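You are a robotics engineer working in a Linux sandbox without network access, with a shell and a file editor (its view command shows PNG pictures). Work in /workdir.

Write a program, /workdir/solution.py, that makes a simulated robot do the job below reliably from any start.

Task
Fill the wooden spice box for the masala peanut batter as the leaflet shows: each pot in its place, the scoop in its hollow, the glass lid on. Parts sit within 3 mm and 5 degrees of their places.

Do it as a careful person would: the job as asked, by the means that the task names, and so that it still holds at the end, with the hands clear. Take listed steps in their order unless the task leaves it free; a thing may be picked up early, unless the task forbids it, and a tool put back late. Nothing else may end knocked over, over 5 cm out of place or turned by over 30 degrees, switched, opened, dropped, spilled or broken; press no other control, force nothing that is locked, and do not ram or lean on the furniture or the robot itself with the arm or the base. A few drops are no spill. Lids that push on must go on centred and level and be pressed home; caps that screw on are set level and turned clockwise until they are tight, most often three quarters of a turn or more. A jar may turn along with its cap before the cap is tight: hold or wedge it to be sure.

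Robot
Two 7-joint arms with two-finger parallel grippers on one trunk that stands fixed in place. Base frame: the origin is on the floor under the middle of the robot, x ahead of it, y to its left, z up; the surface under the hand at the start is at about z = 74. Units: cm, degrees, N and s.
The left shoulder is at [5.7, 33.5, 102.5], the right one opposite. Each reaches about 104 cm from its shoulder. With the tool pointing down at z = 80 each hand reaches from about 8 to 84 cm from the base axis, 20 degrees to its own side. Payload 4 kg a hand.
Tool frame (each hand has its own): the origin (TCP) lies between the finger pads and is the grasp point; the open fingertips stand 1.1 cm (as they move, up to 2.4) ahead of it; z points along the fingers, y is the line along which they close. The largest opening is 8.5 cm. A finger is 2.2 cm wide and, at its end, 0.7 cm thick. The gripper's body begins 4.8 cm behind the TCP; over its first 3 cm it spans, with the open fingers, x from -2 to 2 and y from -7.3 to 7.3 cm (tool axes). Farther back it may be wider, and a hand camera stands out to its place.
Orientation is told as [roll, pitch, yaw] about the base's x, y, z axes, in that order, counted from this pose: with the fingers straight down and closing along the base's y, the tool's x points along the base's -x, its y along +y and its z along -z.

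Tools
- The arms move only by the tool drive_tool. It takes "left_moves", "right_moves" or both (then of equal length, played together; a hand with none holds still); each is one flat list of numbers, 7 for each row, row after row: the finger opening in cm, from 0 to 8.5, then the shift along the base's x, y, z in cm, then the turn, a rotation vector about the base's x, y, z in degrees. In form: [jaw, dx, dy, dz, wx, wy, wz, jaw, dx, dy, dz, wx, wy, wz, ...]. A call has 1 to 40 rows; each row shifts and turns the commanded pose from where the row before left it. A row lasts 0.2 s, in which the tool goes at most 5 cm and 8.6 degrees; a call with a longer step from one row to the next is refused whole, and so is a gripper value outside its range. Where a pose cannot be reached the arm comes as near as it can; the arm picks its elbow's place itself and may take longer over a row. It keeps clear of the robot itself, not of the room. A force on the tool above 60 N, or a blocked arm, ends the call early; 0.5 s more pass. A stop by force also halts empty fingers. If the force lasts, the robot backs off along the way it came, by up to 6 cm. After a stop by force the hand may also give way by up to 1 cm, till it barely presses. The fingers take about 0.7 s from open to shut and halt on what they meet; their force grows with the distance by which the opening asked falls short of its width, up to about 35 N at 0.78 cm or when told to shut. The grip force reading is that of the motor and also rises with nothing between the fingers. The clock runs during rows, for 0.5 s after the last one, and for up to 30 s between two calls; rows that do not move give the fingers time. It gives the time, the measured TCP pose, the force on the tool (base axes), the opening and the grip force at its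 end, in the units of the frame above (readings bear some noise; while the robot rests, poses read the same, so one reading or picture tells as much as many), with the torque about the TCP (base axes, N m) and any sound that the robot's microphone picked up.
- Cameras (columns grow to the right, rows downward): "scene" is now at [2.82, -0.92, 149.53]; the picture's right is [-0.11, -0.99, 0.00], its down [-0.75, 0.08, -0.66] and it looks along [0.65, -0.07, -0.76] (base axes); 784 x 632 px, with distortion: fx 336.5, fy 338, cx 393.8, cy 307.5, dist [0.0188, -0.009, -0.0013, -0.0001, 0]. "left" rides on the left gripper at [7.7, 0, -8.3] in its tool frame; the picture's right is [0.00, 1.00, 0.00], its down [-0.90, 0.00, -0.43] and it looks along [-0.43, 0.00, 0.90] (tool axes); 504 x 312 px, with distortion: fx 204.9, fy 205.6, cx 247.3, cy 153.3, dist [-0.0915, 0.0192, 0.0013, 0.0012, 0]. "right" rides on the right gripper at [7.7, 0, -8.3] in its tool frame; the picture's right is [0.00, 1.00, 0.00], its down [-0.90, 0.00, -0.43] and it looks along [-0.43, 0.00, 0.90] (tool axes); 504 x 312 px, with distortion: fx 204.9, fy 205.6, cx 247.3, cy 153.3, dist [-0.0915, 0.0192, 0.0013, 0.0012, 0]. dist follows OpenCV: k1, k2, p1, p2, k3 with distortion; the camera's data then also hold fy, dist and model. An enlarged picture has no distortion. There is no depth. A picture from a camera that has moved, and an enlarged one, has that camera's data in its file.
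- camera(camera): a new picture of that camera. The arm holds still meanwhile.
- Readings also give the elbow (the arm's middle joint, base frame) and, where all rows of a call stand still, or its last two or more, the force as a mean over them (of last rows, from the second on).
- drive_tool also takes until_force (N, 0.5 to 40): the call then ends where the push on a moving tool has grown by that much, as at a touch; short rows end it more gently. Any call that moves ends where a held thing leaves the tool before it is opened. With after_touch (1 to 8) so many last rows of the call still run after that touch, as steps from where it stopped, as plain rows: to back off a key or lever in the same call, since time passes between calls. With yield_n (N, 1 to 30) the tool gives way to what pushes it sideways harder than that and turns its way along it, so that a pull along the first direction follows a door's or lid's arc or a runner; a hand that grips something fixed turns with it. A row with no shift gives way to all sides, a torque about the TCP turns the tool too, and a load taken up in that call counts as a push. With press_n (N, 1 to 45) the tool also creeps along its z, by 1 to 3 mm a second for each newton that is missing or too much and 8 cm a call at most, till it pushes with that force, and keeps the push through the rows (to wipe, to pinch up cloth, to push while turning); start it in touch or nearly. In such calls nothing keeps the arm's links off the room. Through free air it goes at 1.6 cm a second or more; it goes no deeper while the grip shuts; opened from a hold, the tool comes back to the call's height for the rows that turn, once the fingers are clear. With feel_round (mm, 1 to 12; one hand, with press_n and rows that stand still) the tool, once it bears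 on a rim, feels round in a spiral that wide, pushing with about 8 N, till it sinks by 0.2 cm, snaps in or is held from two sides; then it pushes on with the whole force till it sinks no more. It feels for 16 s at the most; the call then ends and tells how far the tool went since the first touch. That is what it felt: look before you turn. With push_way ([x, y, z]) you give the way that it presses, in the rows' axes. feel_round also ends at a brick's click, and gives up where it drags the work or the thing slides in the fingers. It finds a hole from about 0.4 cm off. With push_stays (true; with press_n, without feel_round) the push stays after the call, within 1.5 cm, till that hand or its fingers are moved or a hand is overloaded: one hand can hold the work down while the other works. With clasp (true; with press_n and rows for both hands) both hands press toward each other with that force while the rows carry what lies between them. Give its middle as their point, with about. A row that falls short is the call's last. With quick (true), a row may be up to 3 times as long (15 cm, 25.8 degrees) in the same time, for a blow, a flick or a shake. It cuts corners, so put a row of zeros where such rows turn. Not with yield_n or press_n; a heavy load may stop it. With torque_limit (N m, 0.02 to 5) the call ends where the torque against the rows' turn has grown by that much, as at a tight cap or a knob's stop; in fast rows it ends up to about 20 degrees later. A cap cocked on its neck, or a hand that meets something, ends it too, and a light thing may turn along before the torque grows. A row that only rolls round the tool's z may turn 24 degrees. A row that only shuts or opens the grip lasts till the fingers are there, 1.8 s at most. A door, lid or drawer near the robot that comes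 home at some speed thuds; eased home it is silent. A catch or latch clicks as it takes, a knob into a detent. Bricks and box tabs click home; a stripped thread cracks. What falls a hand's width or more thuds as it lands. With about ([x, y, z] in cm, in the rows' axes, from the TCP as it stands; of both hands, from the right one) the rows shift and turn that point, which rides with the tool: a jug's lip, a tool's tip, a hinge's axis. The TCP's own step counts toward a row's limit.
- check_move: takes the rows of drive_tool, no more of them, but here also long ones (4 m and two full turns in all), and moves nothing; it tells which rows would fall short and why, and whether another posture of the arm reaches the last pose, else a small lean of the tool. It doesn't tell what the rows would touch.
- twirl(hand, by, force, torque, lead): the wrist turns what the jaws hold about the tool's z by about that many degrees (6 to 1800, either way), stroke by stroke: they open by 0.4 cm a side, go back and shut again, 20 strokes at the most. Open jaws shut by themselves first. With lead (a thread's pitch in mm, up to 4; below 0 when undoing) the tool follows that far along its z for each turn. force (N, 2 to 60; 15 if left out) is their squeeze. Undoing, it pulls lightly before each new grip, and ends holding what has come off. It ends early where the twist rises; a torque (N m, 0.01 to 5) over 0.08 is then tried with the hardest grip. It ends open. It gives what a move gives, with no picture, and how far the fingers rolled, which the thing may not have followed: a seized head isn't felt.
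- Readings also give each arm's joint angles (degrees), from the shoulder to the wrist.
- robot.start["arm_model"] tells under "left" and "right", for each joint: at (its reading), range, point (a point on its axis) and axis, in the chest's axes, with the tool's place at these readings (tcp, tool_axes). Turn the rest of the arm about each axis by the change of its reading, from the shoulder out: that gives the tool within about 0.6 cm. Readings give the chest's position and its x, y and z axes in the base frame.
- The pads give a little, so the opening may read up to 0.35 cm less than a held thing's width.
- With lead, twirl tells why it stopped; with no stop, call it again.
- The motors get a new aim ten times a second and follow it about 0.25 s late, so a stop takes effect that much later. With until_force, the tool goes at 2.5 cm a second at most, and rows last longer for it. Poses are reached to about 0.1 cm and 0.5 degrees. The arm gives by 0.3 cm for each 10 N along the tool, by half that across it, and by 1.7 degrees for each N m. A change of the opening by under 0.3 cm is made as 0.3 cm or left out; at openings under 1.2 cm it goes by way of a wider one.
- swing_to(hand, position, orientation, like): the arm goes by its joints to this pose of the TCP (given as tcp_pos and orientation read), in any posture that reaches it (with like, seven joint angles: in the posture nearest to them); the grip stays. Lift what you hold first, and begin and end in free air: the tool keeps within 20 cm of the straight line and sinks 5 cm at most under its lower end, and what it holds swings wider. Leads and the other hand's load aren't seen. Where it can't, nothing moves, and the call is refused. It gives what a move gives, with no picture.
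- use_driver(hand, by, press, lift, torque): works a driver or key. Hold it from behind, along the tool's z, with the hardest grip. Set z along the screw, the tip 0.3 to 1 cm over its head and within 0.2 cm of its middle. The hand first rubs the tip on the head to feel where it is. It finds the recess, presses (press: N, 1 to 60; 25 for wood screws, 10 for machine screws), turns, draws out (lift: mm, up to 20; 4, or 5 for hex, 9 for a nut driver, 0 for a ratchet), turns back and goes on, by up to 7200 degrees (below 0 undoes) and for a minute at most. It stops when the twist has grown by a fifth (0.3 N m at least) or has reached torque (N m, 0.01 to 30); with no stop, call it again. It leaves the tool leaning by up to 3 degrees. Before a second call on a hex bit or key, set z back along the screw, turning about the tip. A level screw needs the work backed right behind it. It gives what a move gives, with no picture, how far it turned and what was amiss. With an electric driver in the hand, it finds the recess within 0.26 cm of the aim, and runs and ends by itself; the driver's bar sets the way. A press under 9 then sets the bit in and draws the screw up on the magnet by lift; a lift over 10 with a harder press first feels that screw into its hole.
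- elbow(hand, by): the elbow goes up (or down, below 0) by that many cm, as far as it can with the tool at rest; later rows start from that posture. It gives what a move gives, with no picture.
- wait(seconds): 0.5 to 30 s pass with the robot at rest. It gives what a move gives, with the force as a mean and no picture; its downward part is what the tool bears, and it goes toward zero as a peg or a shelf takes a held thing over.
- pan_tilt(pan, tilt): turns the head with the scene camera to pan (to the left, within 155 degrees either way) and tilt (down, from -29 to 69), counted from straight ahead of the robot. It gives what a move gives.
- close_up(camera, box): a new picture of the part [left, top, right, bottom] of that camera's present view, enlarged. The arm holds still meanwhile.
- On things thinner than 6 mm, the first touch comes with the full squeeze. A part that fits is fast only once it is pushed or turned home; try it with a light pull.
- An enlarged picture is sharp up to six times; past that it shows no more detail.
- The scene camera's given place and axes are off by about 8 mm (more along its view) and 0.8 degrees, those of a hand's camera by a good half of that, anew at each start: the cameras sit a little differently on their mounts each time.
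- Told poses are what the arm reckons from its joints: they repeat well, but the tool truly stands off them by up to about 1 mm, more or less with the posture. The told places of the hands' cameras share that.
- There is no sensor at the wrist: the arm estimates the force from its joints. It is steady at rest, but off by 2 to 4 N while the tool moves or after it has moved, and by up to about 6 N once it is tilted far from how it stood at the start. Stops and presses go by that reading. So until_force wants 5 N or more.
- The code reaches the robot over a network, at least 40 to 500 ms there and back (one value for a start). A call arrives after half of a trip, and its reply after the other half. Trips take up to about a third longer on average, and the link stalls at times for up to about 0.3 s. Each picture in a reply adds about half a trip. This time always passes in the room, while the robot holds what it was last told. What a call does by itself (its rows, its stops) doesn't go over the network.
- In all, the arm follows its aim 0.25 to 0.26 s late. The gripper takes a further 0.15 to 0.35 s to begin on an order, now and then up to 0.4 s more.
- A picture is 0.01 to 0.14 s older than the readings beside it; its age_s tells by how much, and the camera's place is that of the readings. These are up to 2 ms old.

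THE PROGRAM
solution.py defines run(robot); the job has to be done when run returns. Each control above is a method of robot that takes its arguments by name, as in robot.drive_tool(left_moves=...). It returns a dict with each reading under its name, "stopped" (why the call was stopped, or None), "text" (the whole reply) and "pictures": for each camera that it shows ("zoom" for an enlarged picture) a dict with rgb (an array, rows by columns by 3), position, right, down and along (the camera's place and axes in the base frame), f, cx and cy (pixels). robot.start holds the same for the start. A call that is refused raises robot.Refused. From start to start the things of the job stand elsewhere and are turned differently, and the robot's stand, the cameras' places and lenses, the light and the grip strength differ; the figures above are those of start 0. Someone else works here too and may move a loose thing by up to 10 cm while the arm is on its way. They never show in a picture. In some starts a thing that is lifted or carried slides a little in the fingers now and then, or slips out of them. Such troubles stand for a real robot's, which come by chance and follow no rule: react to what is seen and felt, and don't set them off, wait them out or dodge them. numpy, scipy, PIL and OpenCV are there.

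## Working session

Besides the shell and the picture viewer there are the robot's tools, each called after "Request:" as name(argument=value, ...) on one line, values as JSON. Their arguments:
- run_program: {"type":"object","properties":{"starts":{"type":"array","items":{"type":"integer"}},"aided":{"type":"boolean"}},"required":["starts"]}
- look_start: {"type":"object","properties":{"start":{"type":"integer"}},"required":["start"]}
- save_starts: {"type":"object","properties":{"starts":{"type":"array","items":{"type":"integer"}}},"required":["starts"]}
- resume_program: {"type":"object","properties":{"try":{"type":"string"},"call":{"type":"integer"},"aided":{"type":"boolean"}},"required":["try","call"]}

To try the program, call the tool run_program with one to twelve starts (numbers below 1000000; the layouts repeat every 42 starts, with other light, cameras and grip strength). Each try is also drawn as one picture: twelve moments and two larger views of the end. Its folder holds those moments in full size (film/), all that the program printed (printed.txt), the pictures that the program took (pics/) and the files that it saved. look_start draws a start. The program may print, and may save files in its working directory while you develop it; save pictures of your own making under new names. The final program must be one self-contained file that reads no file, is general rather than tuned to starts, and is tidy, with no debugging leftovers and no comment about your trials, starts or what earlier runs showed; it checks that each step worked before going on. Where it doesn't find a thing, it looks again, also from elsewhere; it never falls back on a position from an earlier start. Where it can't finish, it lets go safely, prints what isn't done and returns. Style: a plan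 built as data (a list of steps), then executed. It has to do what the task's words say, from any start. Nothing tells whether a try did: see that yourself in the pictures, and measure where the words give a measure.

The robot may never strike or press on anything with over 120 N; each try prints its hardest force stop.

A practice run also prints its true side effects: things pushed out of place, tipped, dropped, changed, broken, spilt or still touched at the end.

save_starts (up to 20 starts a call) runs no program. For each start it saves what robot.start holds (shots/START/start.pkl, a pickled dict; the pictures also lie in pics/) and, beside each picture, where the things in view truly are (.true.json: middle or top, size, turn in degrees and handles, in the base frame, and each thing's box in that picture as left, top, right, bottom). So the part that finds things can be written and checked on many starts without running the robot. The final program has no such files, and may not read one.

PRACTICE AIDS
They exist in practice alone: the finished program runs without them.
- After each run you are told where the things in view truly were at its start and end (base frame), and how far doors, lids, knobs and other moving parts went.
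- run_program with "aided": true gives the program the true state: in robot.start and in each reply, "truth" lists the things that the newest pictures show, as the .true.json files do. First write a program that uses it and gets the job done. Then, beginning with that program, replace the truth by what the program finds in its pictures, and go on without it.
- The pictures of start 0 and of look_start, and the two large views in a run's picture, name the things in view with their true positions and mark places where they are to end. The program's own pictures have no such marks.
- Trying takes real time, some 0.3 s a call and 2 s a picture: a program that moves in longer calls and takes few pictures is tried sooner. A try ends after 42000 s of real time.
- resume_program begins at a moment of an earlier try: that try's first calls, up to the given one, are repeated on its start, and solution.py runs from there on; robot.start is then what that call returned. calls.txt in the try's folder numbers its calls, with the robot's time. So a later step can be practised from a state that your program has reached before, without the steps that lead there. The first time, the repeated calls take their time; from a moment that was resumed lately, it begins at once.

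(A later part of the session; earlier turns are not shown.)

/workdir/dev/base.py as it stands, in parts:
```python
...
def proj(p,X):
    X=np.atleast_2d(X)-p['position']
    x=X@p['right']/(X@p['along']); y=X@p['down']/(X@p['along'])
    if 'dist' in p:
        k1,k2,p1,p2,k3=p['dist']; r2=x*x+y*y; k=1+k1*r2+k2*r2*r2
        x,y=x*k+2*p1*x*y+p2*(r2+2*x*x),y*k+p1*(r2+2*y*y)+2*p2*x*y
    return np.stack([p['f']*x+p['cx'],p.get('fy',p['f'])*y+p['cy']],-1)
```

```bash
cd /workdir/runs/005_start0; cut -c1-420 printed.txt | sed 's/, .truth.*//' ; cat > /workdir/dev/mont.py <<'EOF'
import cv2,numpy as np,sys
def mont(ims,out,cols=3,names=None):
    h=max(i.shape[0] for i in ims); w=max(i.shape[1] for i in ims)
    o=np.zeros((h*((len(ims)+cols-1)//cols),w*cols,3),np.uint8)
    for i,m in enumerate(ims):
        m=m.copy()
        if names: cv2.putText(m,names[i],(3,12),0,0.45,(255,0,255),1)
        o[i//cols*h:i//cols*h+m.shape[0],i%cols*w:i%cols*w+m.shape[1]]=m
    cv2.imwrite(out,o)
if __name__=='__main__':
    mont([cv2.imread(f) for f in sys.argv[3:]],sys.argv[1],int(sys.argv[2]),[f.split('/')[-1] for f in sys.argv[3:]])
EOF
python3 /workdir/dev/mont.py /workdir/pics/m2.png 3 b0z0_zoom.png b1z[012]_zoom.png b2z[0134]_zoom.png b3z[012]_zoom.png b5z0_zoom.png
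python3 /workdir/dev/mont.py /workdir/pics/m3.png 3 l0_right.png l0z[01]_zoom.png l1z[01]_zoom.png l2z1_zoom.png s?z0_zoom.png p0z0_zoom.png p1_left.png p2_left.png
```

```text
left -> [ 48.  45. 105.] [ 0. 25.] got [48.12, 44.93, 105.14] [0.0, 24.9, 179.9] None [-40.8, 3.6, -19.3, 107.8, -10.9, 46.1, 27.9] [-0.5, 0.5, -3.5] 8.52 5.4
right -> [ 48. -40. 105.] [ 0. 25.] got [48.15, -40.08, 105.0] [-0.2, 25.2, 179.8] None [-24.8, 1.1, -10.9, 110.4, -8.3, 44.2, 18.5] [1.5, 4.3, 0.8] 8.52 10.8
right -> [66.05 -8.9  93.43] [ 0. 25.] got [66.11, -8.95, 93.34] [-0.1, 25.1, 179.8] None [22.3, 37.0, -7.9, 81.4, 24.5, 41.6, -43.4] [0.5, 1.0, -0.9] 8.52 13.9
right -> [64.98 -8.9  85.43] [ 0. 25.] got [65.02, -9.04, 85.36] [-0.1, 25.1, 179.9] None [24.8, 41.8, -4.3, 89.0, 29.3, 29.8, -50.7] [0.2, 1.8, 2.2] 8.52 15.6
right -> [63.84 -8.9  85.28] [ 0. 55.] got [63.9, -9.01, 85.24] [-0.1, 55.0, 180.0] None [75.3, 62.0, 62.0, 116.6, 23.9, -23.5, -80.3] [2.6, 3.4, -0.8] 8.52 18.5
right -> [ 68.5  -17.48  88.51] [60. 45.] got [68.56, -17.64, 88.41] [-0.2, 45.0, -120.1] None [26.4, 55.2, 55.0, 91.7, 84.9, -78.4, -60.3] [3.0, 2.8, 1.4] 8.52 21.9
right -> [ 70.3  -15.48  92.08] [90. 30.] got [70.36, -15.53, 92.04] [0.0, 30.0, -90.0] None [21.1, 61.4, 56.9, 52.5, 104.4, -95.7, -69.4] [2.8, -0.6, -1.0] 8.52 24.4
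right -> [ 64.34 -10.61  92.08] [-30.  30.] got [64.92, -11.22, 92.0] [-0.1, 30.3, 162.0] None [68.5, 80.4, 109.3, 88.2, 96.9, -79.1, -175.2] [0.8, 3.2, 0.3] 8.52 28.4
right -> [ 68.83 -36.    92.23] [ 0. 25.] got [69.43, -36.57, 92.08] [-1.1, 25.2, -168.6] None [32.1, 63.6, 89.1, 88.1, 92.6, -81.5, -110.8] [0.3, 2.5, -0.3] 8.52 31.7
right -> [ 63.83 -36.    83.61] [ 0. 70.] got [64.45, -36.59, 83.51] [21.7, 68.1, -150.7] None [27.8, 76.5, 57.4, 133.3, 15.7, -95.8, -43.4] [0.2, 3.8, 1.6] 8.52 34.7
right -> [ 68.6  -42.56  88.6 ] [50. 50.] got [69.19, -43.19, 88.49] [6.0, 49.5, -114.3] None [-2.2, 67.8, 65.1, 75.1, 79.2, -104.4, -48.3] [2.7, 4.2, -0.1] 8.52 37.6
right -> [ 48. -45. 105.] [ 0. 25.] got [48.59, -45.64, 104.81] [-1.2, 25.2, -168.5] None [34.5, 42.1, 109.3, 106.8, 115.6, -92.1, -87.7] [0.5, 2.3, -2.2] 8.52 41.1
left -> [54.48 21.5  83.83] [ 0. 25.] got [54.52, 21.39, 83.94] [-0.1, 25.0, 179.8] None [23.4, 30.0, 7.4, 119.0, 26.7, 8.3, -43.2] [1.6, 0.9, 0.1] 8.52 43.7
left -> [49.33 21.5  83.54] [ 0. 65.] got [51.39, 21.47, 83.76] [0.0, 49.6, -179.9] None [49.8, 41.9, 30.6, 145.1, -7.5, -46.5, -26.8] [2.0, -0.5, -0.9] 8.52 46.2
left -> [55.24 28.53 84.94] [-70.  55.] got [57.34, 28.43, 85.1] [0.2, 39.6, 110.0] None [-17.0, 41.4, 0.7, 101.4, 124.6, -51.3, -50.9] [-1.3, 0.0, -1.2] 8.52 50.5
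left -> [68.74 40.6  87.4 ] [ 0. 30.] got [70.83, 40.51, 87.64] [-0.1, 14.6, -179.8] None [15.3, 50.9, 46.5, 74.0, 134.2, -58.0, -143.6] [0.8, 0.8, -1.6] 8.52 53.8
left -> [68.74 40.6  87.4 ] [ 0. 30.] got [70.82, 40.51, 87.64] [-0.1, 14.6, -179.8] None [15.3, 50.9, 46.5, 74.0, 134.2, -58.0, -143.6] [0.9, 0.8, -1.2] 4.85 56.3
left -> [68.74 40.6  87.4 ] [ 0. 30.] got [70.82, 40.51, 87.64] [-0.1, 14.6, -179.8] None [15.3, 50.9, 46.5, 74.0, 134.2, -58.0, -143.6] [1.0, 0.7, -1.4] 0.0 58.9
{'stopped': None, 'text': 'left hand would fall short: row 1, 2 (row 1: the arm is stretched; short by 5.7 cm and 0.0 degrees; no clear posture reaches the last pose from here)', 'left hand would fall short': 'row 1, 2 (row 1: the arm is stretched; short by 5.7 cm and 0.0 degrees; no clear posture reaches the last pose from here)'
{'stopped': None, 'text': 'every row is in reach', 'every row is in reach': ''
```

View /workdir/pics/m2.png

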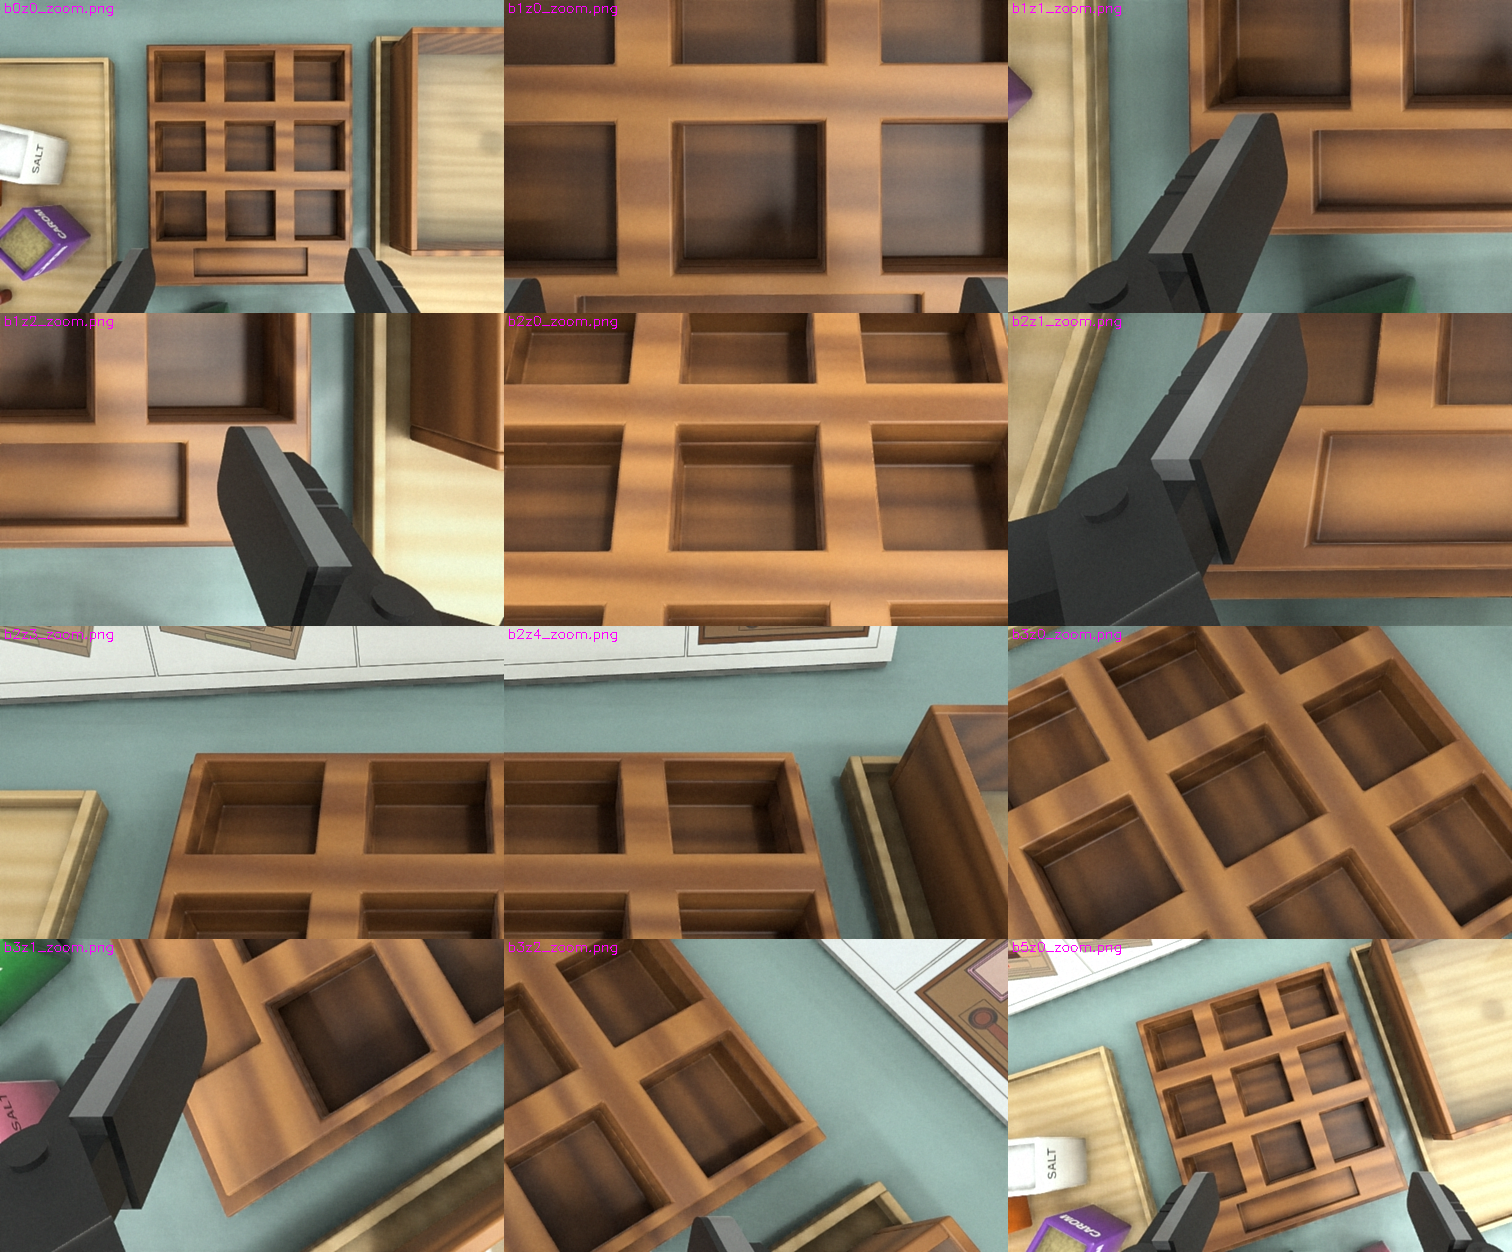

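View /workdir/pics/m3.png

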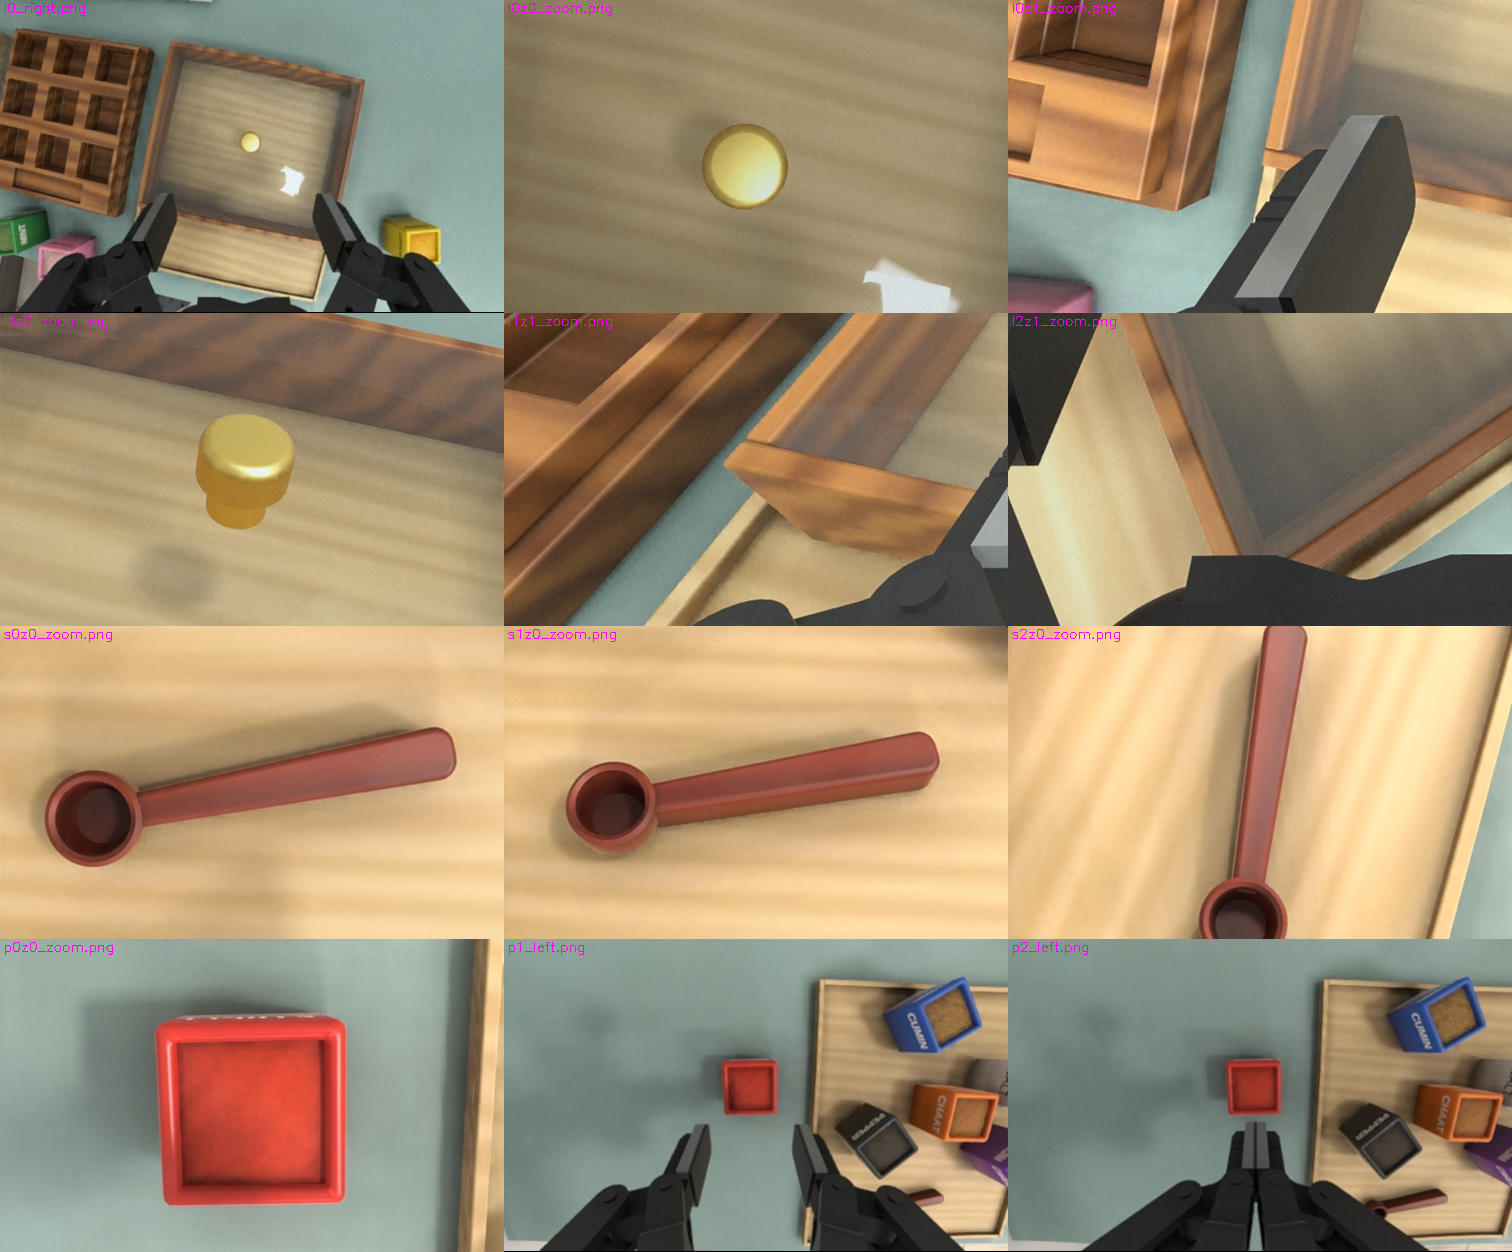

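```bash
cd /workdir; cat > dev/meas.py <<'EOF'
import sys; sys.path.insert(0,'/workdir/dev')
from base import *
from mont import mont
def load(n,run='005_start0'):
    r=pickle.load(open(f'/workdir/runs/{run}/{n}.pkl','rb')); return list(r['pictures'].values())[0]
def ortho(p,c,z,half,res,grid=1):
    n=int(2*half/res); a=(np.arange(n)+.5)*res-half
    X=np.stack(np.broadcast_arrays(c[0]-a[:,None],c[1]-a[None,:],z+0*a[:,None]),-1).reshape(-1,3)
    uv=proj(p,X).reshape(n,n,2).astype(np.float32)
    return cv2.remap(p['rgb'],uv[...,0],uv[...,1],cv2.INTER_CUBIC)
EOF
cat > dev/m1.py <<'EOF'
from meas import *
from scipy.signal import find_peaks
p=load('b0z0'); res=0.02; half=14
o=ortho(p,(72.3,-8.9),77.2,half,res).astype(float)
a=half-(np.arange(o.shape[0])+.5)*res
def prof(sel,axis,name):
    m=(a>sel[0])&(a<sel[1])
    pr=o[m].mean(0) if axis==0 else o[:,m].mean(1)
    g=np.gradient(cv2.GaussianBlur(pr,(1,0),0,sigmaY=1.5) if False else pr,axis=0); gg=np.linalg.norm(g,axis=1)
    pk,_=find_peaks(gg,height=1.2,distance=6)
    print(name,[(round(float(a[i]),2),round(float(gg[i]*np.sign(g[i,0])),1)) for i in pk])
prof((8,10),0,'y far');prof((1,3),0,'y mid');prof((-6,-4),0,'y near');prof((-10.5,-9),0,'y hollow')
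prof((-1,1),1,'x mid');prof((6,8),1,'x left');prof((-8,-6),1,'x right')
for n in ['b1z0']:
    o=ortho(load(n),(72.3,-8.9),77.2,half,res).astype(float)
    prof((-6,-4),0,'y near');prof((-1,1),1,'x mid')
EOF
cd dev; python3 m1.py
```

```text
y far [(13.93, -23.7), (13.77, 5.6), (13.57, -4.5), (13.35, 5.8), (13.17, 1.4), (12.89, 2.2), (10.57, -2.5), (10.27, -11.4), (10.01, 10.0), (9.83, -1.7), (9.67, 4.5), (9.55, -14.7), (9.35, 2.1), (9.05, -3.2), (8.93, -2.7), (8.75, 2.7), (8.59, -1.9), (5.11, -3.3), (4.77, -2.8), (4.61, 21.7), (4.45, -4.0), (3.03, 2.8), (2.85, -12.0), (2.73, 2.1), (2.59, -5.2), (2.43, 1.6), (-1.15, -2.6), (-1.35, -1.5), (-1.53, -1.5), (-1.65, -2.6), (-1.83, 8.0), (-2.11, 19.9), (-2.27, -3.5), (-3.67, 2.2), (-3.85, -15.9), (-4.01, 2.0), (-7.37, -4.2), (-7.49, -2.8), (-7.67, -1.5), (-7.79, -1.8), (-8.03, 2.6), (-8.35, 2.7), (-8.57, -2.6), (-8.75, 20.9), (-8.99, -2.3), (-9.23, -12.2), (-9.49, 8.5), (-9.65, -2.9), (-10.55, -1.6), (-10.75, -2.0), (-10.95, -7.5), (-11.13, -2.5), (-11.25, -3.6), (-11.45, 4.4), (-11.57, -5.3), (-11.77, 22.1), (-12.03, 7.2), (-12.19, -27.1), (-12.35, 3.1), (-13.09, -6.4), (-13.35, 1.8), (-13.53, 2.7)]
y mid [(13.89, -24.2), (13.73, 9.6), (13.55, -9.9), (13.31, -3.5), (12.93, 2.6), (12.73, 1.6), (10.61, -2.0), (10.43, 1.3), (10.23, -10.8), (10.01, 14.4), (9.69, 2.8), (9.49, -18.4), (9.29, 1.5), (9.07, -2.7), (8.85, -1.9), (8.73, 6.6), (8.55, -2.3), (8.43, 1.7), (5.05, -4.7), (4.93, -2.2), (4.81, -4.3), (4.57, 21.5), (4.39, -3.9), (2.97, 4.3), (2.81, -12.7), (2.63, -1.8), (2.51, -2.0), (-1.13, -5.0), (-1.33, -2.5), (-1.51, -2.2), (-1.73, -3.1), (-1.99, 8.4), (-2.11, 19.8), (-2.35, -2.1), (-3.67, 1.7), (-3.85, -10.6), (-4.01, -1.9), (-7.19, -1.9), (-7.37, -6.3), (-7.67, -3.0), (-7.89, -4.0), (-8.05, 3.8), (-8.33, 4.3), (-8.45, 2.4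), (-8.63, 2.3), (-8.81, 21.4), (-8.99, -2.7), (-9.15, -5.9), (-9.31, -2.3), (-9.51, -5.4), (-10.55, -2.2), (-10.77, -3.4), (-10.95, -8.4), (-11.23, -4.5), (-11.55, -3.1), (-11.73, 24.7), (-12.03, 6.9), (-12.19, -27.4), (-12.35, 6.0), (-12.81, -1.4), (-13.09, -4.0), (-13.53, 1.5), (-13.93, 1.5)]
y near [(13.85, -13.4), (13.67, 4.9), (13.49, -5.4), (13.25, -7.0), (13.07, 3.0), (12.87, 2.0), (12.67, 1.2), (10.65, -1.2), (10.37, 1.7), (10.17, -8.0), (9.97, 15.8), (9.81, -3.3), (9.65, 4.1), (9.47, -11.3), (9.33, 2.0), (9.11, -4.4), (8.83, 1.2), (8.69, 7.5), (8.57, -3.7), (4.97, -2.2), (4.73, -6.0), (4.57, 22.6), (4.41, -6.4), (2.91, 3.2), (2.77, -14.2), (2.65, -3.9), (2.51, 1.4), (1.97, 1.3), (-1.01, -2.0), (-1.21, -4.3), (-1.51, -3.2), (-1.71, -3.1), (-1.91, -2.4), (-2.09, 29.7), (-2.25, -3.5), (-3.75, 2.0), (-3.89, -11.5), (-4.07, 2.2), (-6.89, -1.3), (-7.19, -2.8), (-7.37, -5.8), (-7.59, -4.8), (-7.75, -2.9), (-7.89, -4.8), (-8.05, 3.9), (-8.45, 4.3), (-8.67, -1.9), (-8.81, 24.9), (-8.99, -2.9), (-9.15, -6.6), (-9.27, 1.9), (-9.49, -7.8), (-9.69, -1.8), (-10.47, -1.5), (-10.65, -2.0), (-10.85, -7.4), (-11.03, -1.7), (-11.21, -6.8), (-11.39, 1.7), (-11.55, -4.3), (-11.73, 26.5), (-11.87, -2.8), (-12.01, -3.8), (-12.15, -25.8), (-12.35, 4.2), (-13.05, -5.0), (-13.93, 1.5)]
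y hollow [(13.93, 1.3), (13.79, -13.5), (13.61, 2.3), (13.39, -2.5), (13.19, 2.4), (13.01, 3.8), (12.89, 3.3), (12.71, 1.9), (11.93, -1.4), (11.75, -2.9), (11.45, -2.9), (11.17, -3.0), (9.81, 9.3), (9.63, 4.9), (6.01, 3.0), (5.85, -10.9), (5.69, 7.5), (5.39, 1.5), (5.17, 2.1), (-4.57, -2.4), (-4.69, -4.8), (-4.87, -4.9), (-4.99, -20.6), (-5.21, 28.0), (-5.41, -3.1), (-8.67, 2.3), (-8.93, -16.2), (-9.11, -5.2), (-10.27, 3.2), (-10.47, 4.4), (-10.65, 2.9), (-10.85, 3.9), (-11.55, -4.5), (-11.73, 11.3), (-11.89, -4.0), (-12.11, -6.0), (-12.39, 3.3), (-12.59, 4.8), (-12.79, 3.0), (-13.07, 3.9), (-13.27, 3.6)]
x mid [(11.77, -2.2), (11.59, -2.7), (11.39, 2.0), (11.23, -9.3), (11.07, 6.6), (10.79, 7.5), (10.65, -14.7), (10.47, 3.9), (10.15, -5.0), (9.55, 8.6), (9.41, -3.1), (9.19, -1.3), (7.75, 1.7), (6.91, -1.4), (6.61, -1.8), (5.91, -3.1), (5.73, 20.1), (5.49, -3.1), (5.27, -2.2), (5.09, -1.3), (4.21, 2.4), (4.09, 3.8), (3.93, -10.4), (3.75, -4.6), (3.63, -4.1), (3.37, 5.3), (2.49, -1.5), (1.83, 1.5), (1.71, 1.5), (1.33, -1.3), (0.17, -1.6), (-0.81, -3.1), (-0.97, 20.6), (-1.13, -2.6), (-1.25, -2.1), (-1.45, -2.7), (-1.65, -2.0), (-1.83, -1.3), (-2.23, 2.0), (-2.41, 2.3), (-2.53, 4.0), (-2.75, -22.6), (-2.95, 4.1), (-3.19, 1.3), (-3.67, -1.7), (-6.85, -1.7), (-6.99, 2.4), (-7.11, -11.4), (-7.29, 7.0), (-7.63, 18.6), (-7.81, 4.5), (-8.15, 2.0), (-8.31, -12.1), (-8.47, 3.3), (-8.71, 1.3), (-8.89, 2.9), (-9.09, 2.6), (-9.27, 2.3), (-10.13, -1.5), (-10.25, -2.2), (-10.43, -4.6), (-10.61, -3.1), (-10.89, -15.8), (-11.11, 25.9), (-11.37, -3.0), (-11.53, 1.4), (-11.65, -11.0), (-11.79, -3.4), (-11.91, 12.2), (-12.05, -2.6), (-12.95, -1.5)]
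x left [(11.81, -2.1), (11.59, -2.5), (11.39, 2.5), (11.23, -15.5), (11.09, 14.8), (10.97, -2.5), (10.81, 5.7), (10.67, -10.8), (10.51, 3.1), (10.27, -2.5), (10.07, -2.2), (9.67, -3.1), (9.53, 4.0), (8.75, 1.5), (7.99, 1.7), (7.87, 1.7), (7.01, -1.7), (6.83, -2.5), (5.87, 1.7), (5.71, 12.6), (5.51, -2.9), (4.63, 1.8), (4.25, 2.0), (4.11, 5.7), (3.89, -18.7), (3.77, -3.9), (3.63, -1.9), (3.51, 3.1), (3.35, 2.9), (3.21, -2.3), (2.31, 1.6), (2.13, 2.2), (1.55, -1.2), (1.37, -2.6), (0.31, -1.4), (-0.79, -2.9), (-0.97, 17.2), (-1.21, -3.8), (-1.33, -2.5), (-1.73, 2.2), (-1.91, 4.4), (-2.09, 1.3), (-2.63, 4.6), (-2.77, -17.8), (-2.95, 4.0), (-3.37, -2.0), (-5.87, -1.3), (-6.05, -2.3), (-6.83, -2.0), (-7.05, -2.8), (-7.29, 4.6), (-7.41, 1.2), (-7.55, 2.1), (-7.69, 18.2), (-7.87, -2.5), (-8.19, -2.0), (-8.37, -2.0), (-8.59, -1.8), (-8.87, 1.3), (-9.05, 2.4), (-9.25, 1.5), (-9.45, 2.2), (-10.41, -1.9), (-10.71, -2.0), (-11.59, 2.3), (-11.71, -5.2), (-11.87, -4.8), (-12.03, -5.0), (-12.15, -2.2), (-12.57, 1.3)]
x right [(11.67, -2.2), (11.55, -2.2), (11.37, 3.9), (11.25, -11.2), (11.13, 12.8), (10.95, -3.2), (10.79, -1.9), (10.65, -18.4), (10.45, 4.8), (10.13, -7.5), (9.65, 1.2), (9.53, 5.9), (9.39, -2.4), (7.45, 1.5), (6.29, -1.4), (5.99, -1.5), (5.73, 22.3), (5.57, -2.8), (5.45, -1.8), (5.25, -3.7), (5.07, -2.5), (4.15, 2.4), (3.95, -13.0), (3.71, -2.5), (3.53, -6.8), (3.37, 5.1), (3.05, 1.7), (-0.51, -1.2), (-0.81, 2.7), (-0.99, 19.7), (-1.15, -2.0), (-1.29, 1.3), (-1.75, -1.3), (-1.95, -2.6), (-2.15, -1.5), (-2.27, -1.3), (-2.57, 4.0), (-2.73, -18.3), (-2.89, 3.6), (-3.49, 1.8), (-7.09, -10.0), (-7.23, 4.1), (-7.49, -3.7), (-7.65, 24.9), (-7.81, -2.6), (-8.05, 2.5), (-9.01, -3.4), (-9.19, -2.0), (-9.47, 1.4), (-9.59, 1.3), (-10.35, 1.3), (-10.75, -1.3), (-11.13, 2.1), (-11.45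, 1.4), (-11.59, -13.1), (-11.71, -7.3), (-11.89, 14.4), (-12.07, -2.7)]
y near [(8.01, 47.2), (7.83, 1.7), (4.91, -1.8), (4.79, -5.5), (4.63, -2.1), (4.47, 42.1), (4.35, -5.1), (2.81, 14.8), (2.69, -26.1), (2.47, -7.2), (2.33, 34.7), (0.23, -1.5), (-0.27, -1.5), (-1.07, -4.2), (-1.19, -5.9), (-1.79, -2.2), (-1.91, 13.3), (-2.07, 10.7), (-2.19, 49.5), (-3.89, -22.9), (-6.91, -3.5), (-7.07, -10.0), (-7.49, -1.4), (-7.63, -1.4), (-7.93, -21.5)]
x mid [(0.97, 74.3), (0.77, -1.2), (0.07, -1.2), (-0.05, -1.5), (-0.17, -1.2), (-0.35, -1.4), (-1.05, 30.8), (-1.43, -1.6), (-1.55, -2.8), (-1.71, -1.8), (-2.27, 2.0), (-2.45, 2.4), (-2.59, 1.9), (-2.71, 5.0), (-2.83, -25.5), (-2.99, 14.4), (-3.27, 2.0), (-3.83, -2.0), (-3.97, -1.2), (-5.49, -2.1), (-5.61, -1.8), (-5.73, -2.6), (-5.99, -2.0), (-6.59, -1.7), (-6.85, -1.6), (-6.97, -1.9), (-7.25, 8.2), (-7.47, 6.1), (-7.69, 17.6), (-7.89, 2.5), (-8.23, -2.8), (-8.35, -26.3), (-8.93, -90.0)]
```

```bash
cd /workdir/dev; cat > m2.py <<'EOF'
from meas import *
from scipy.optimize import least_squares
from scipy.ndimage import map_coordinates, gaussian_filter1d
names=['b0z0','b1z0','b1z1','b1z2','b2z0','b2z1','b2z2','b2z3','b2z4','b3z0','b3z1','b3z2','b4z0','b5z0','b0','b1','b2','b3','b4','b5','l0z1','l0','l1z1']
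V=[load(n) for n in names]
D0=dict(x=72.3,y=-8.9,z=77.2,yaw=0,t0=0,t1=0,t2=0,r0=0,r1=0,r2=0,pitch=6.8,cell=2.5,u0=1.75,hu=-9.6,hw=1.42,hl=5.6,U=11.65,W=9.85,step=1.2,BU=12.3,BW=10.5,px=0,py=0)
D0.update(t0=-0.3,t2=-0.4,t1=0.2)
def cam(p,D):
    R=np.stack([p['right'],p['down'],p['along']],1); q=dict(p)
    q['position']=p['position']+R@[D['t0'],D['t1'],D['t2']]; R=R@Rot.from_rotvec([D['r0'],D['r1'],D['r2']],degrees=True).as_matrix()
    q['right'],q['down'],q['along']=R.T; q['cx']=p['cx']+D['px']; q['cy']=p['cy']+D['py']; return q
def rect(cu,cv,hu,hv,z,sg,tag,n=None):
    out=[]
    for ax,s in((0,1),(0,-1),(1,1),(1,-1)):
        L=(hv if ax==0 else hu); m=n[ax] if n else 2
        for k in range(m):
            a,b=-1+2*k/m+.15/m*2,-1+2*(k+1)/m-.15/m*2
            P=np.array([[cu+s*hu,cv+t*hv,z] if ax==0 else [cu+t*hu,cv+s*hv,z] for t in (a,b)])
            nn=np.array([s,0,0] if ax==0 else [0,s,0]); out.append((P,nn,sg,tag))
    return out
def model(D):
    E=[]
    for i in(-1,0,1):
        for j in(-1,0,1): E+=rect(D['u0']+i*D['pitch'],j*D['pitch'],D['cell'],D['cell'],0,1,'cell')
    E+=rect(D['hu'],0,D['hw'],D['hl'],0,1,'hol',(4,1))
    E+=rect(0,0,D['U'],D['W'],0,-1,'top',(6,7))
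    E+=rect(0,0,D['BU'],D['BW'],-D['step'],0,'base',(6,7))
    R=Rot.from_euler('z',D['yaw'],degrees=True).as_matrix()
    return np.array([e[0] for e in E])@R.T+[D['x'],D['y'],D['z']],np.array([e[1] for e in E])@R.T,np.array([e[2] for e in E]),np.array([e[3] for e in E])
def match(p,D,w):
    q=cam(p,D); P,N,S,T=model(D); out=[]
    img=p['rgb'].astype(float); H,W=img.shape[:2]
    for i in range(len(P)):
        if ((P[i]-q['position'])@q['along']).min()<3: continue
        a,b=proj(q,P[i]); 
        if min(a.min(),b.min())<5 or max(a[0],b[0])>W-5 or max(a[1],b[1])>H-5 or np.linalg.norm(b-a)<5: continue
        t=(b-a)/np.linalg.norm(b-a); n=np.array([-t[1],t[0]]); d=proj(q,P[i].mean(0)+N[i]*.1)[0]-(a+b)/2
        if n@d<0:n=-n
        sc=p['f']/((P[i].mean(0)-q['position'])@q['along'])
        s=np.arange(-w*sc-2,w*sc+2,.25); pts=(a+(b-a)*np.linspace(0,1,12)[:,None])[:,None]+s[None,:,None]*n
        pr=np.stack([map_coordinates(img[...,c],[pts[...,1],pts[...,0]],order=1,mode='nearest').mean(0) for c in range(3)],1)
        wood=(pr[:,0]-pr[:,1])/(pr[:,0]+pr[:,1]+5)
        if T[i]=='base':
            g=-gaussian_filter1d(wood,3,order=1)*600
            if wood[-1]>0.0 or wood[0]<0.08 or pr[-1,1]<60: continue
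            if (q['position']-P[i].mean(0))@N[i]>-0.1: continue
        else:
            g=S[i]*gaussian_filter1d(pr[:,0],3,order=1)*4
            if T[i]=='top' and (q['position']-P[i].mean(0))@N[i]>0: continue
            if T[i]=='top': g=np.linalg.norm(gaussian_filter1d(pr,3,order=1,axis=0),axis=1)*4
            if (wood.min()<0.05 and T[i]!='top') or wood[0]<0.05: continue
        k=np.argmax(g[6:-6])+6
        if g[k]<4 or k in(6,len(g)-7): continue
        out.append((i,(a+b)/2+s[k]*n,n,sc,T[i],(q['position']-P[i].mean(0))@N[i]))
    return out
def solve(D,free,w):
    M=[match(p,D,w) for p in V]
    def res(x,split=False):
        d=dict(D); d.update(zip(free,x)); P=model(d)[0].mean(1); r=[]
        for p,m in zip(V,M):
            if not m: r.append(np.zeros(0)); continue
            uv=proj(cam(p,d),P[[a[0] for a in m]]); r.append(((uv-[a[1] for a in m])*[a[2] for a in m]).sum(1)/[a[3] for a in m])
        return r if split else np.concatenate(r)
    s=least_squares(res,[D[k] for k in free],loss='cauchy',f_scale=w/5)
    D=dict(D); D.update(zip(free,s.x)); return D,res(s.x,True),M
D=dict(D0); base='x y z yaw t0 t1 t2 r0 r1 r2'.split()
for w in(.7,.5,.3): D,r,M=solve(D,base,w)
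for w in(.3,.2,.15): D,r,M=solve(D,base+'pitch cell u0 hu hw hl U W step BU BW px py'.split(),w); 
print({k:round(float(v),3) for k,v in D.items()})
print([(n,len(x),round(float(np.median(abs(x))),3)) for n,x in zip(names,r) if len(x)])
r=np.concatenate(r); M=[a for m in M for a in m]; T=np.array([a[4] for a in M]); side=np.array([a[5] for a in M])
for t in('cell','hol','top','base'):
    for lo,hi in((-99,-5),(-5,0),(0,5),(5,99)):
        k=(T==t)&(side>lo)&(side<hi)
        if k.sum(): print(t,lo,hi,k.sum(),np.median(r[k]).round(3),np.median(abs(r[k]-np.median(r[k]))).round(3))
pickle.dump(D,open('D.pkl','wb'))
EOF
python3 m2.py
```

```text
{'x': 72.235, 'y': -8.83, 'z': 77.31, 'yaw': 0.254, 't0': 0.115, 't1': -0.307, 't2': -0.529, 'r0': -0.185, 'r1': 0.244, 'r2': -0.044, 'pitch': 6.78, 'cell': 2.478, 'u0': 1.766, 'hu': -9.587, 'hw': 1.428, 'hl': 5.611, 'U': 11.545, 'W': 9.754, 'step': 1.195, 'BU': 12.241, 'BW': 10.443, 'px': -0.5, 'py': -0.462}
[('b0z0', 126, 0.021), ('b1z0', 24, 0.016), ('b1z1', 17, 0.014), ('b1z2', 15, 0.028), ('b2z0', 31, 0.01), ('b2z1', 15, 0.019), ('b2z2', 9, 0.023), ('b2z3', 28, 0.009), ('b2z4', 22, 0.011), ('b3z0', 49, 0.011), ('b3z1', 21, 0.019), ('b3z2', 33, 0.016), ('b4z0', 126, 0.013), ('b5z0', 126, 0.022), ('b0', 125, 0.018), ('b1', 106, 0.018), ('b2', 106, 0.015), ('b3', 116, 0.019), ('b4', 126, 0.02), ('b5', 127, 0.017), ('l0z1', 6, 0.017), ('l0', 95, 0.022), ('l1z1', 1, 0.151)]
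cell -99 -5 328 0.0 0.015
cell -5 0 176 -0.004 0.021
cell 0 5 207 0.004 0.017
cell 5 99 160 0.001 0.015
hol -99 -5 57 0.002 0.017
hol -5 0 18 -0.012 0.009
hol 0 5 27 -0.002 0.008
hol 5 99 22 0.003 0.016
top -99 -5 206 -0.009 0.042
top -5 0 24 0.008 0.028
base -99 -5 206 0.002 0.02
base -5 0 19 -0.012 0.014
```

```bash
cd /workdir/dev; cat > m3.py <<'EOF'
from meas import *
from scipy.ndimage import map_coordinates, gaussian_filter1d
from scipy.signal import find_peaks
D=pickle.load(open('D.pkl','rb'))
def cam(p,D):
    R=np.stack([p['right'],p['down'],p['along']],1); q=dict(p)
    q['position']=p['position']+R@[D['t0'],D['t1'],D['t2']]; R=R@Rot.from_rotvec([D['r0'],D['r1'],D['r2']],degrees=True).as_matrix()
    q['right'],q['down'],q['along']=R.T; q['cx']=p['cx']-.5; q['cy']=p['cy']-.5; return q
def scan(n,o,d,side,lo,hi,th=3,cal=True):
    q=cam(load(n),D) if cal else load(n); s=np.arange(lo,hi,.01)
    X=np.array(o)+s[None,:,None]*np.array(d)+np.linspace(-1,1,15)[:,None,None]*np.array(side)
    uv=proj(q,X.reshape(-1,3)).reshape(15,-1,2)
    pr=np.stack([map_coordinates(q['rgb'][...,c].astype(float),[uv[...,1],uv[...,0]],order=1).mean(0) for c in range(3)],1)
    g=gaussian_filter1d(pr,3,order=1,axis=0)*10; gg=np.linalg.norm(g,axis=1); pk,_=find_peaks(gg,height=th)
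    print(n,[(round(float(s[i]),2),int(gg[i]*np.sign(g[i,0]))) for i in pk])
c=np.array([D['x'],D['y'],D['z']])
print('cell wall'); scan('b2z0',c+[4.25,0,0],[0,0,-1],[0,1.5,0],-.3,3.5)
scan('b2z3',c+[11.03,6.78,0],[0,0,-1],[0,1.2,0],-.3,3.5)
print('hollow wall'); scan('b2z1',c+[-8.16,3,0],[0,0,-1],[0,1,0],-.3,2); scan('b1z2',c+[-11.02,-2,0],[0,0,-1],[0,1,0],-.3,2)
l=np.array([74.04,-35.95,74.9])
for z in(4.1,4.3,4.5):
  print('lid z',z)
  for n in ('l0','b4'):
    scan(n,l+[0,0,z],[0,1,0],[2,0,0],11,13.5,8)
  scan('l0',l+[0,0,z],[0,-1,0],[2,0,0],11,13.5,8);scan('l0',l+[0,0,z],[1,0,0],[0,2,0],9,11.5,8);scan('l0',l+[0,0,z],[-1,0,0],[0,2,0],9,11.5,8)
print('near wall'); scan('l1z1',l+[-10.5,10,0],[0,0,1],[0,.7,0],-1,6)
scan('l1z1',l+[0,10,4.3],[-1,0,0],[0,.7,0],9,11.5); scan('l0z1',l+[-8,0,4.3],[0,1,0],[.7,0,0],11,13.5)
print('knob'); 
scan('l0z0',l+[0,0,6.3],[0,1,0],[.1,0,0],-2,2,8);scan('l0z0',l+[0,0,6.3],[1,0,0],[0,.1,0],-2,2,8)
scan('l1z0',l+[-1.0,0,0],[0,0,1],[0,.1,0],3,9,5)
scan('l1z0',l+[0,0,4.6],[0,1,0],[.02,0,0],-2,2,8)
print('pot');scan('p0z0',[73,40.6,78.9],[0,1,0],[1,0,0],-3.5,3.5,8,False);scan('p0z0',[73,40.6,78.9],[1,0,0],[0,1,0],-3.5,3.5,8,False)
print('scoop'); a=np.radians(-80); e=np.array([np.cos(a),np.sin(a),0]); f=np.array([-e[1],e[0],0]); s=np.array([57.8,21.5,74.8])
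scan('s0z0',s+[0,0,1],e,f*.1,-6.5,6.5,10,False)
for u in(-4,-2,0,2,4,4.6): print(u,end=' ');scan('s0z0',s+[0,0,1.5 if u==-4 else .8]+u*e,f,e*.1,-2,2,15,False)
for u in(0,4): scan('s1z0',s+u*e-f*.6,[0,0,1],e*.3,-2,3,5,False)
EOF
python3 m3.py; python3 -c "
from meas import *
ims=[cv2.resize(load(n)['rgb'][...,::-1],None,fx=1.5,fy=1.5) for n in ('s1z0','l1z0')]
mont(ims,'/workdir/pics/m2.png',2)"
```

```text
cell wall
b2z0 [(-0.16, 25), (0.01, -69), (0.24, -6), (0.38, -8), (0.51, -6), (0.72, -13), (0.9, -9), (1.06, 78), (1.22, -60), (1.49, -6), (1.78, -3), (2.14, 3), (2.28, 3), (2.54, 48), (2.71, -24), (2.88, 7), (3.06, 3)]
b2z3 [(-0.26, 5), (-0.12, 17), (0.02, -52), (0.76, -6), (0.88, -3), (1.01, -8), (1.14, 15), (1.26, -18), (1.72, -4), (1.84, -4), (2.02, -4), (2.34, -6), (2.52, 25), (2.68, -11), (3.34, 4)]
hollow wall
b2z1 [(-0.03, -18), (0.21, -5), (0.59, -5), (1.05, 7)]
b1z2 [(-0.04, -44), (0.12, -47), (0.58, -9), (0.89, 31), (1.28, 6), (1.56, 8), (1.86, 6)]
lid z 4.1
l0 [(11.79, 21), (12.35, -22)]
b4 [(11.74, -20), (12.28, -44), (13.09, -9)]
l0 [(11.76, 37), (12.27, 25)]
l0 [(10.01, 18), (10.58, -16)]
l0 [(9.95, 31), (10.46, 21)]
lid z 4.3
l0 [(11.7, 21), (12.25, -22)]
b4 [(11.84, -20), (12.37, -44), (13.18, -9)]
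l0 [(11.67, 37), (12.18, 25)]
l0 [(9.92, 18), (10.48, -16)]
l0 [(9.88, 32), (10.38, 21), (11.44, 8)]
lid z 4.5
l0 [(11.6, 21), (12.15, -22)]
b4 [(11.93, -20), (12.46, -45), (13.26, -9)]
l0 [(11.57, 38), (12.08, 25)]
l0 [(9.83, 18), (10.39, -16)]
l0 [(9.81, 32), (10.31, 21), (11.41, 10)]
near wall
l1z1 [(-0.9, 8), (-0.75, 8), (-0.59, 8), (-0.44, 7), (-0.29, 6), (-0.16, 3), (-0.02, 4), (0.09, 4), (0.24, 10), (0.62, -5), (0.75, -4), (0.97, 4), (1.11, 8), (1.36, 3), (1.79, -3), (1.94, -4), (3.05, 3), (3.87, 3), (4.14, 3), (4.26, 15), (4.64, -7), (5.52, 3), (5.81, -21), (5.92, -46)]
l1z1 [(9.96, 75), (10.39, 8), (10.5, -34), (10.71, 8), (10.91, -11), (11.05, -19), (11.26, 8), (11.44, 40)]
l0z1 [(11.14, -10), (11.4, 19), (11.51, 15), (11.65, 87), (11.75, -38), (12.19, -95), (12.37, 10), (12.59, 11), (13.26, -6), (13.42, -14)]
knob
l0z0 [(-1.17, -90), (-1.0, 116), (-0.39, -8), (-0.28, -8), (-0.22, -8), (-0.11, -9), (0.01, -9), (0.08, 8), (0.2, -10), (0.32, -12), (0.55, -9), (0.67, -8), (0.8, -8), (0.95, -67), (1.11, -27), (1.21, 57)]
l0z0 [(-1.73, -9), (-1.31, 9), (-1.16, -61), (-1.06, 87), (-0.91, 71), (0.44, -9), (0.8, -10), (0.99, -76), (1.23, 87)]
l1z0 [(3.08, 5), (3.26, 7), (3.88, 5), (4.4, -102), (5.13, -13), (6.21, 74), (6.38, 74), (6.55, -102), (6.74, -5), (8.11, -64), (8.46, -45), (8.62, 9)]
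l1z0 [(-0.96, -76), (-0.3, -10), (0.67, -9), (0.99, 90), (1.49, -8)]
pot
p0z0 [(-2.51, 127), (-2.38, 104), (-2.27, -123), (-2.12, -43), (-1.97, -42), (-1.83, 78), (1.82, -27), (1.97, 68), (2.13, 116), (2.23, -107), (2.51, -81)]
p0z0 [(-2.65, 119), (-2.53, -22), (-2.26, -34), (-2.14, -27), (-1.92, 35), (-1.67, 10), (1.65, -17), (1.83, 65), (1.99, -13), (2.41, 82), (2.53, -105), (2.75, 20), (2.84, 21), (3.27, 11)]
scoop
s0z0 [(-6.07, -33), (-5.69, -108), (-5.59, 78), (-5.41, -137), (-4.83, 14), (-3.75, -16), (-3.41, 103), (-3.28, 51), (-3.12, -58), (5.39, -50), (5.48, 158)]
-4 s0z0 [(-1.4, -120), (-1.26, -80), (-1.11, -63), (-0.86, 28), (-0.74, 17), (0.56, -40), (0.76, 90), (0.92, -39), (1.06, 120)]
-2 s0z0 [(-0.81, -20), (-0.67, -86), (-0.54, -24), (0.23, -39), (0.34, -37), (0.51, 59)]
0 s0z0 [(-1.11, -15), (-0.71, -84), (0.29, -47), (0.42, -42), (0.59, 60), (1.52, 18)]
2 s0z0 [(-0.76, -109), (0.36, -49), (0.5, -42), (0.67, 59), (1.56, 25)]
4 s0z0 [(-0.93, -15), (-0.81, -134), (-0.71, 28), (0.44, -66), (0.57, -39), (0.74, 68), (1.08, 17), (1.26, 16)]
4.6 s0z0 [(-0.82, -146), (-0.71, 32), (0.45, -66), (0.61, 119), (0.74, 32)]
s1z0 [(-1.88, -5), (-0.68, -9), (-0.26, -40), (-0.04, 8), (1.11, 13), (1.6, -16)]
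s1z0 [(-0.87, -11), (-0.5, -45), (-0.28, 6), (0.69, -8), (0.99, 19), (1.38, -25)]
```

```bash
cd /workdir/dev; cat > c1.py <<'EOF'
from meas import *
import json
out={}; crops=[]
for s in range(30):
    d=pickle.load(open(f'/workdir/shots/{s}/start.pkl','rb'))
    for c in ('scene','left','right'):
        p=d['pictures'][c]; T=json.load(open(f'/workdir/shots/{s}/pics/000_{c}.true.json'))['things']
        hsv=cv2.cvtColor(p['rgb'],cv2.COLOR_RGB2HSV_FULL)
        m=(hsv[...,0]>90)&(hsv[...,0]<150)&(hsv[...,1]>35)
        tab=np.median(p['rgb'][m],0); out.setdefault('table_'+c,[]).append(tab)
        if c=='scene':
            b=[t for t in T if t['name']=='wooden spice box'][0]['centre']
            a=np.linspace(1,-1,200); h=np.linspace(1,0,130)
            X=np.stack(np.broadcast_arrays(b[0]+17+h[:,None]*9,b[1]+a[None,:]*24,73+h[:,None]*28),-1)
            uv=proj(p,X.reshape(-1,3)).reshape(130,200,2).astype(np.float32)
            crops.append(cv2.resize(cv2.remap(p['rgb'],uv[...,0],uv[...,1],cv2.INTER_CUBIC)[...,::-1],None,fx=1.5,fy=1.5))
for k,v in out.items(): v=np.array(v); print(k,v.min(0),np.median(v,0),v.max(0),(v/v[:,1:2]).min(0).round(2),(v/v[:,1:2]).max(0).round(2))
mont(crops,'/workdir/pics/m2.png',6)
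EOF
python3 c1.py
```

```text
table_scene [nan nan nan] [nan nan nan] [nan nan nan] [nan nan nan] [nan nan nan]
table_left [36. 42. 39.] [103.5 122.5 120. ] [142. 167. 163.] [0.81 1.   0.91] [0.86 1.   1.03]
table_right [nan nan nan] [nan nan nan] [nan nan nan] [nan nan nan] [nan nan nan]
numpy/_core/fromnumeric.py:3860: RuntimeWarning: Mean of empty slice.
  return _methods._mean(a, axis=axis, dtype=dtype,
numpy/_core/_methods.py:136: RuntimeWarning: invalid value encountered in divide
  ret = um.true_divide(
```

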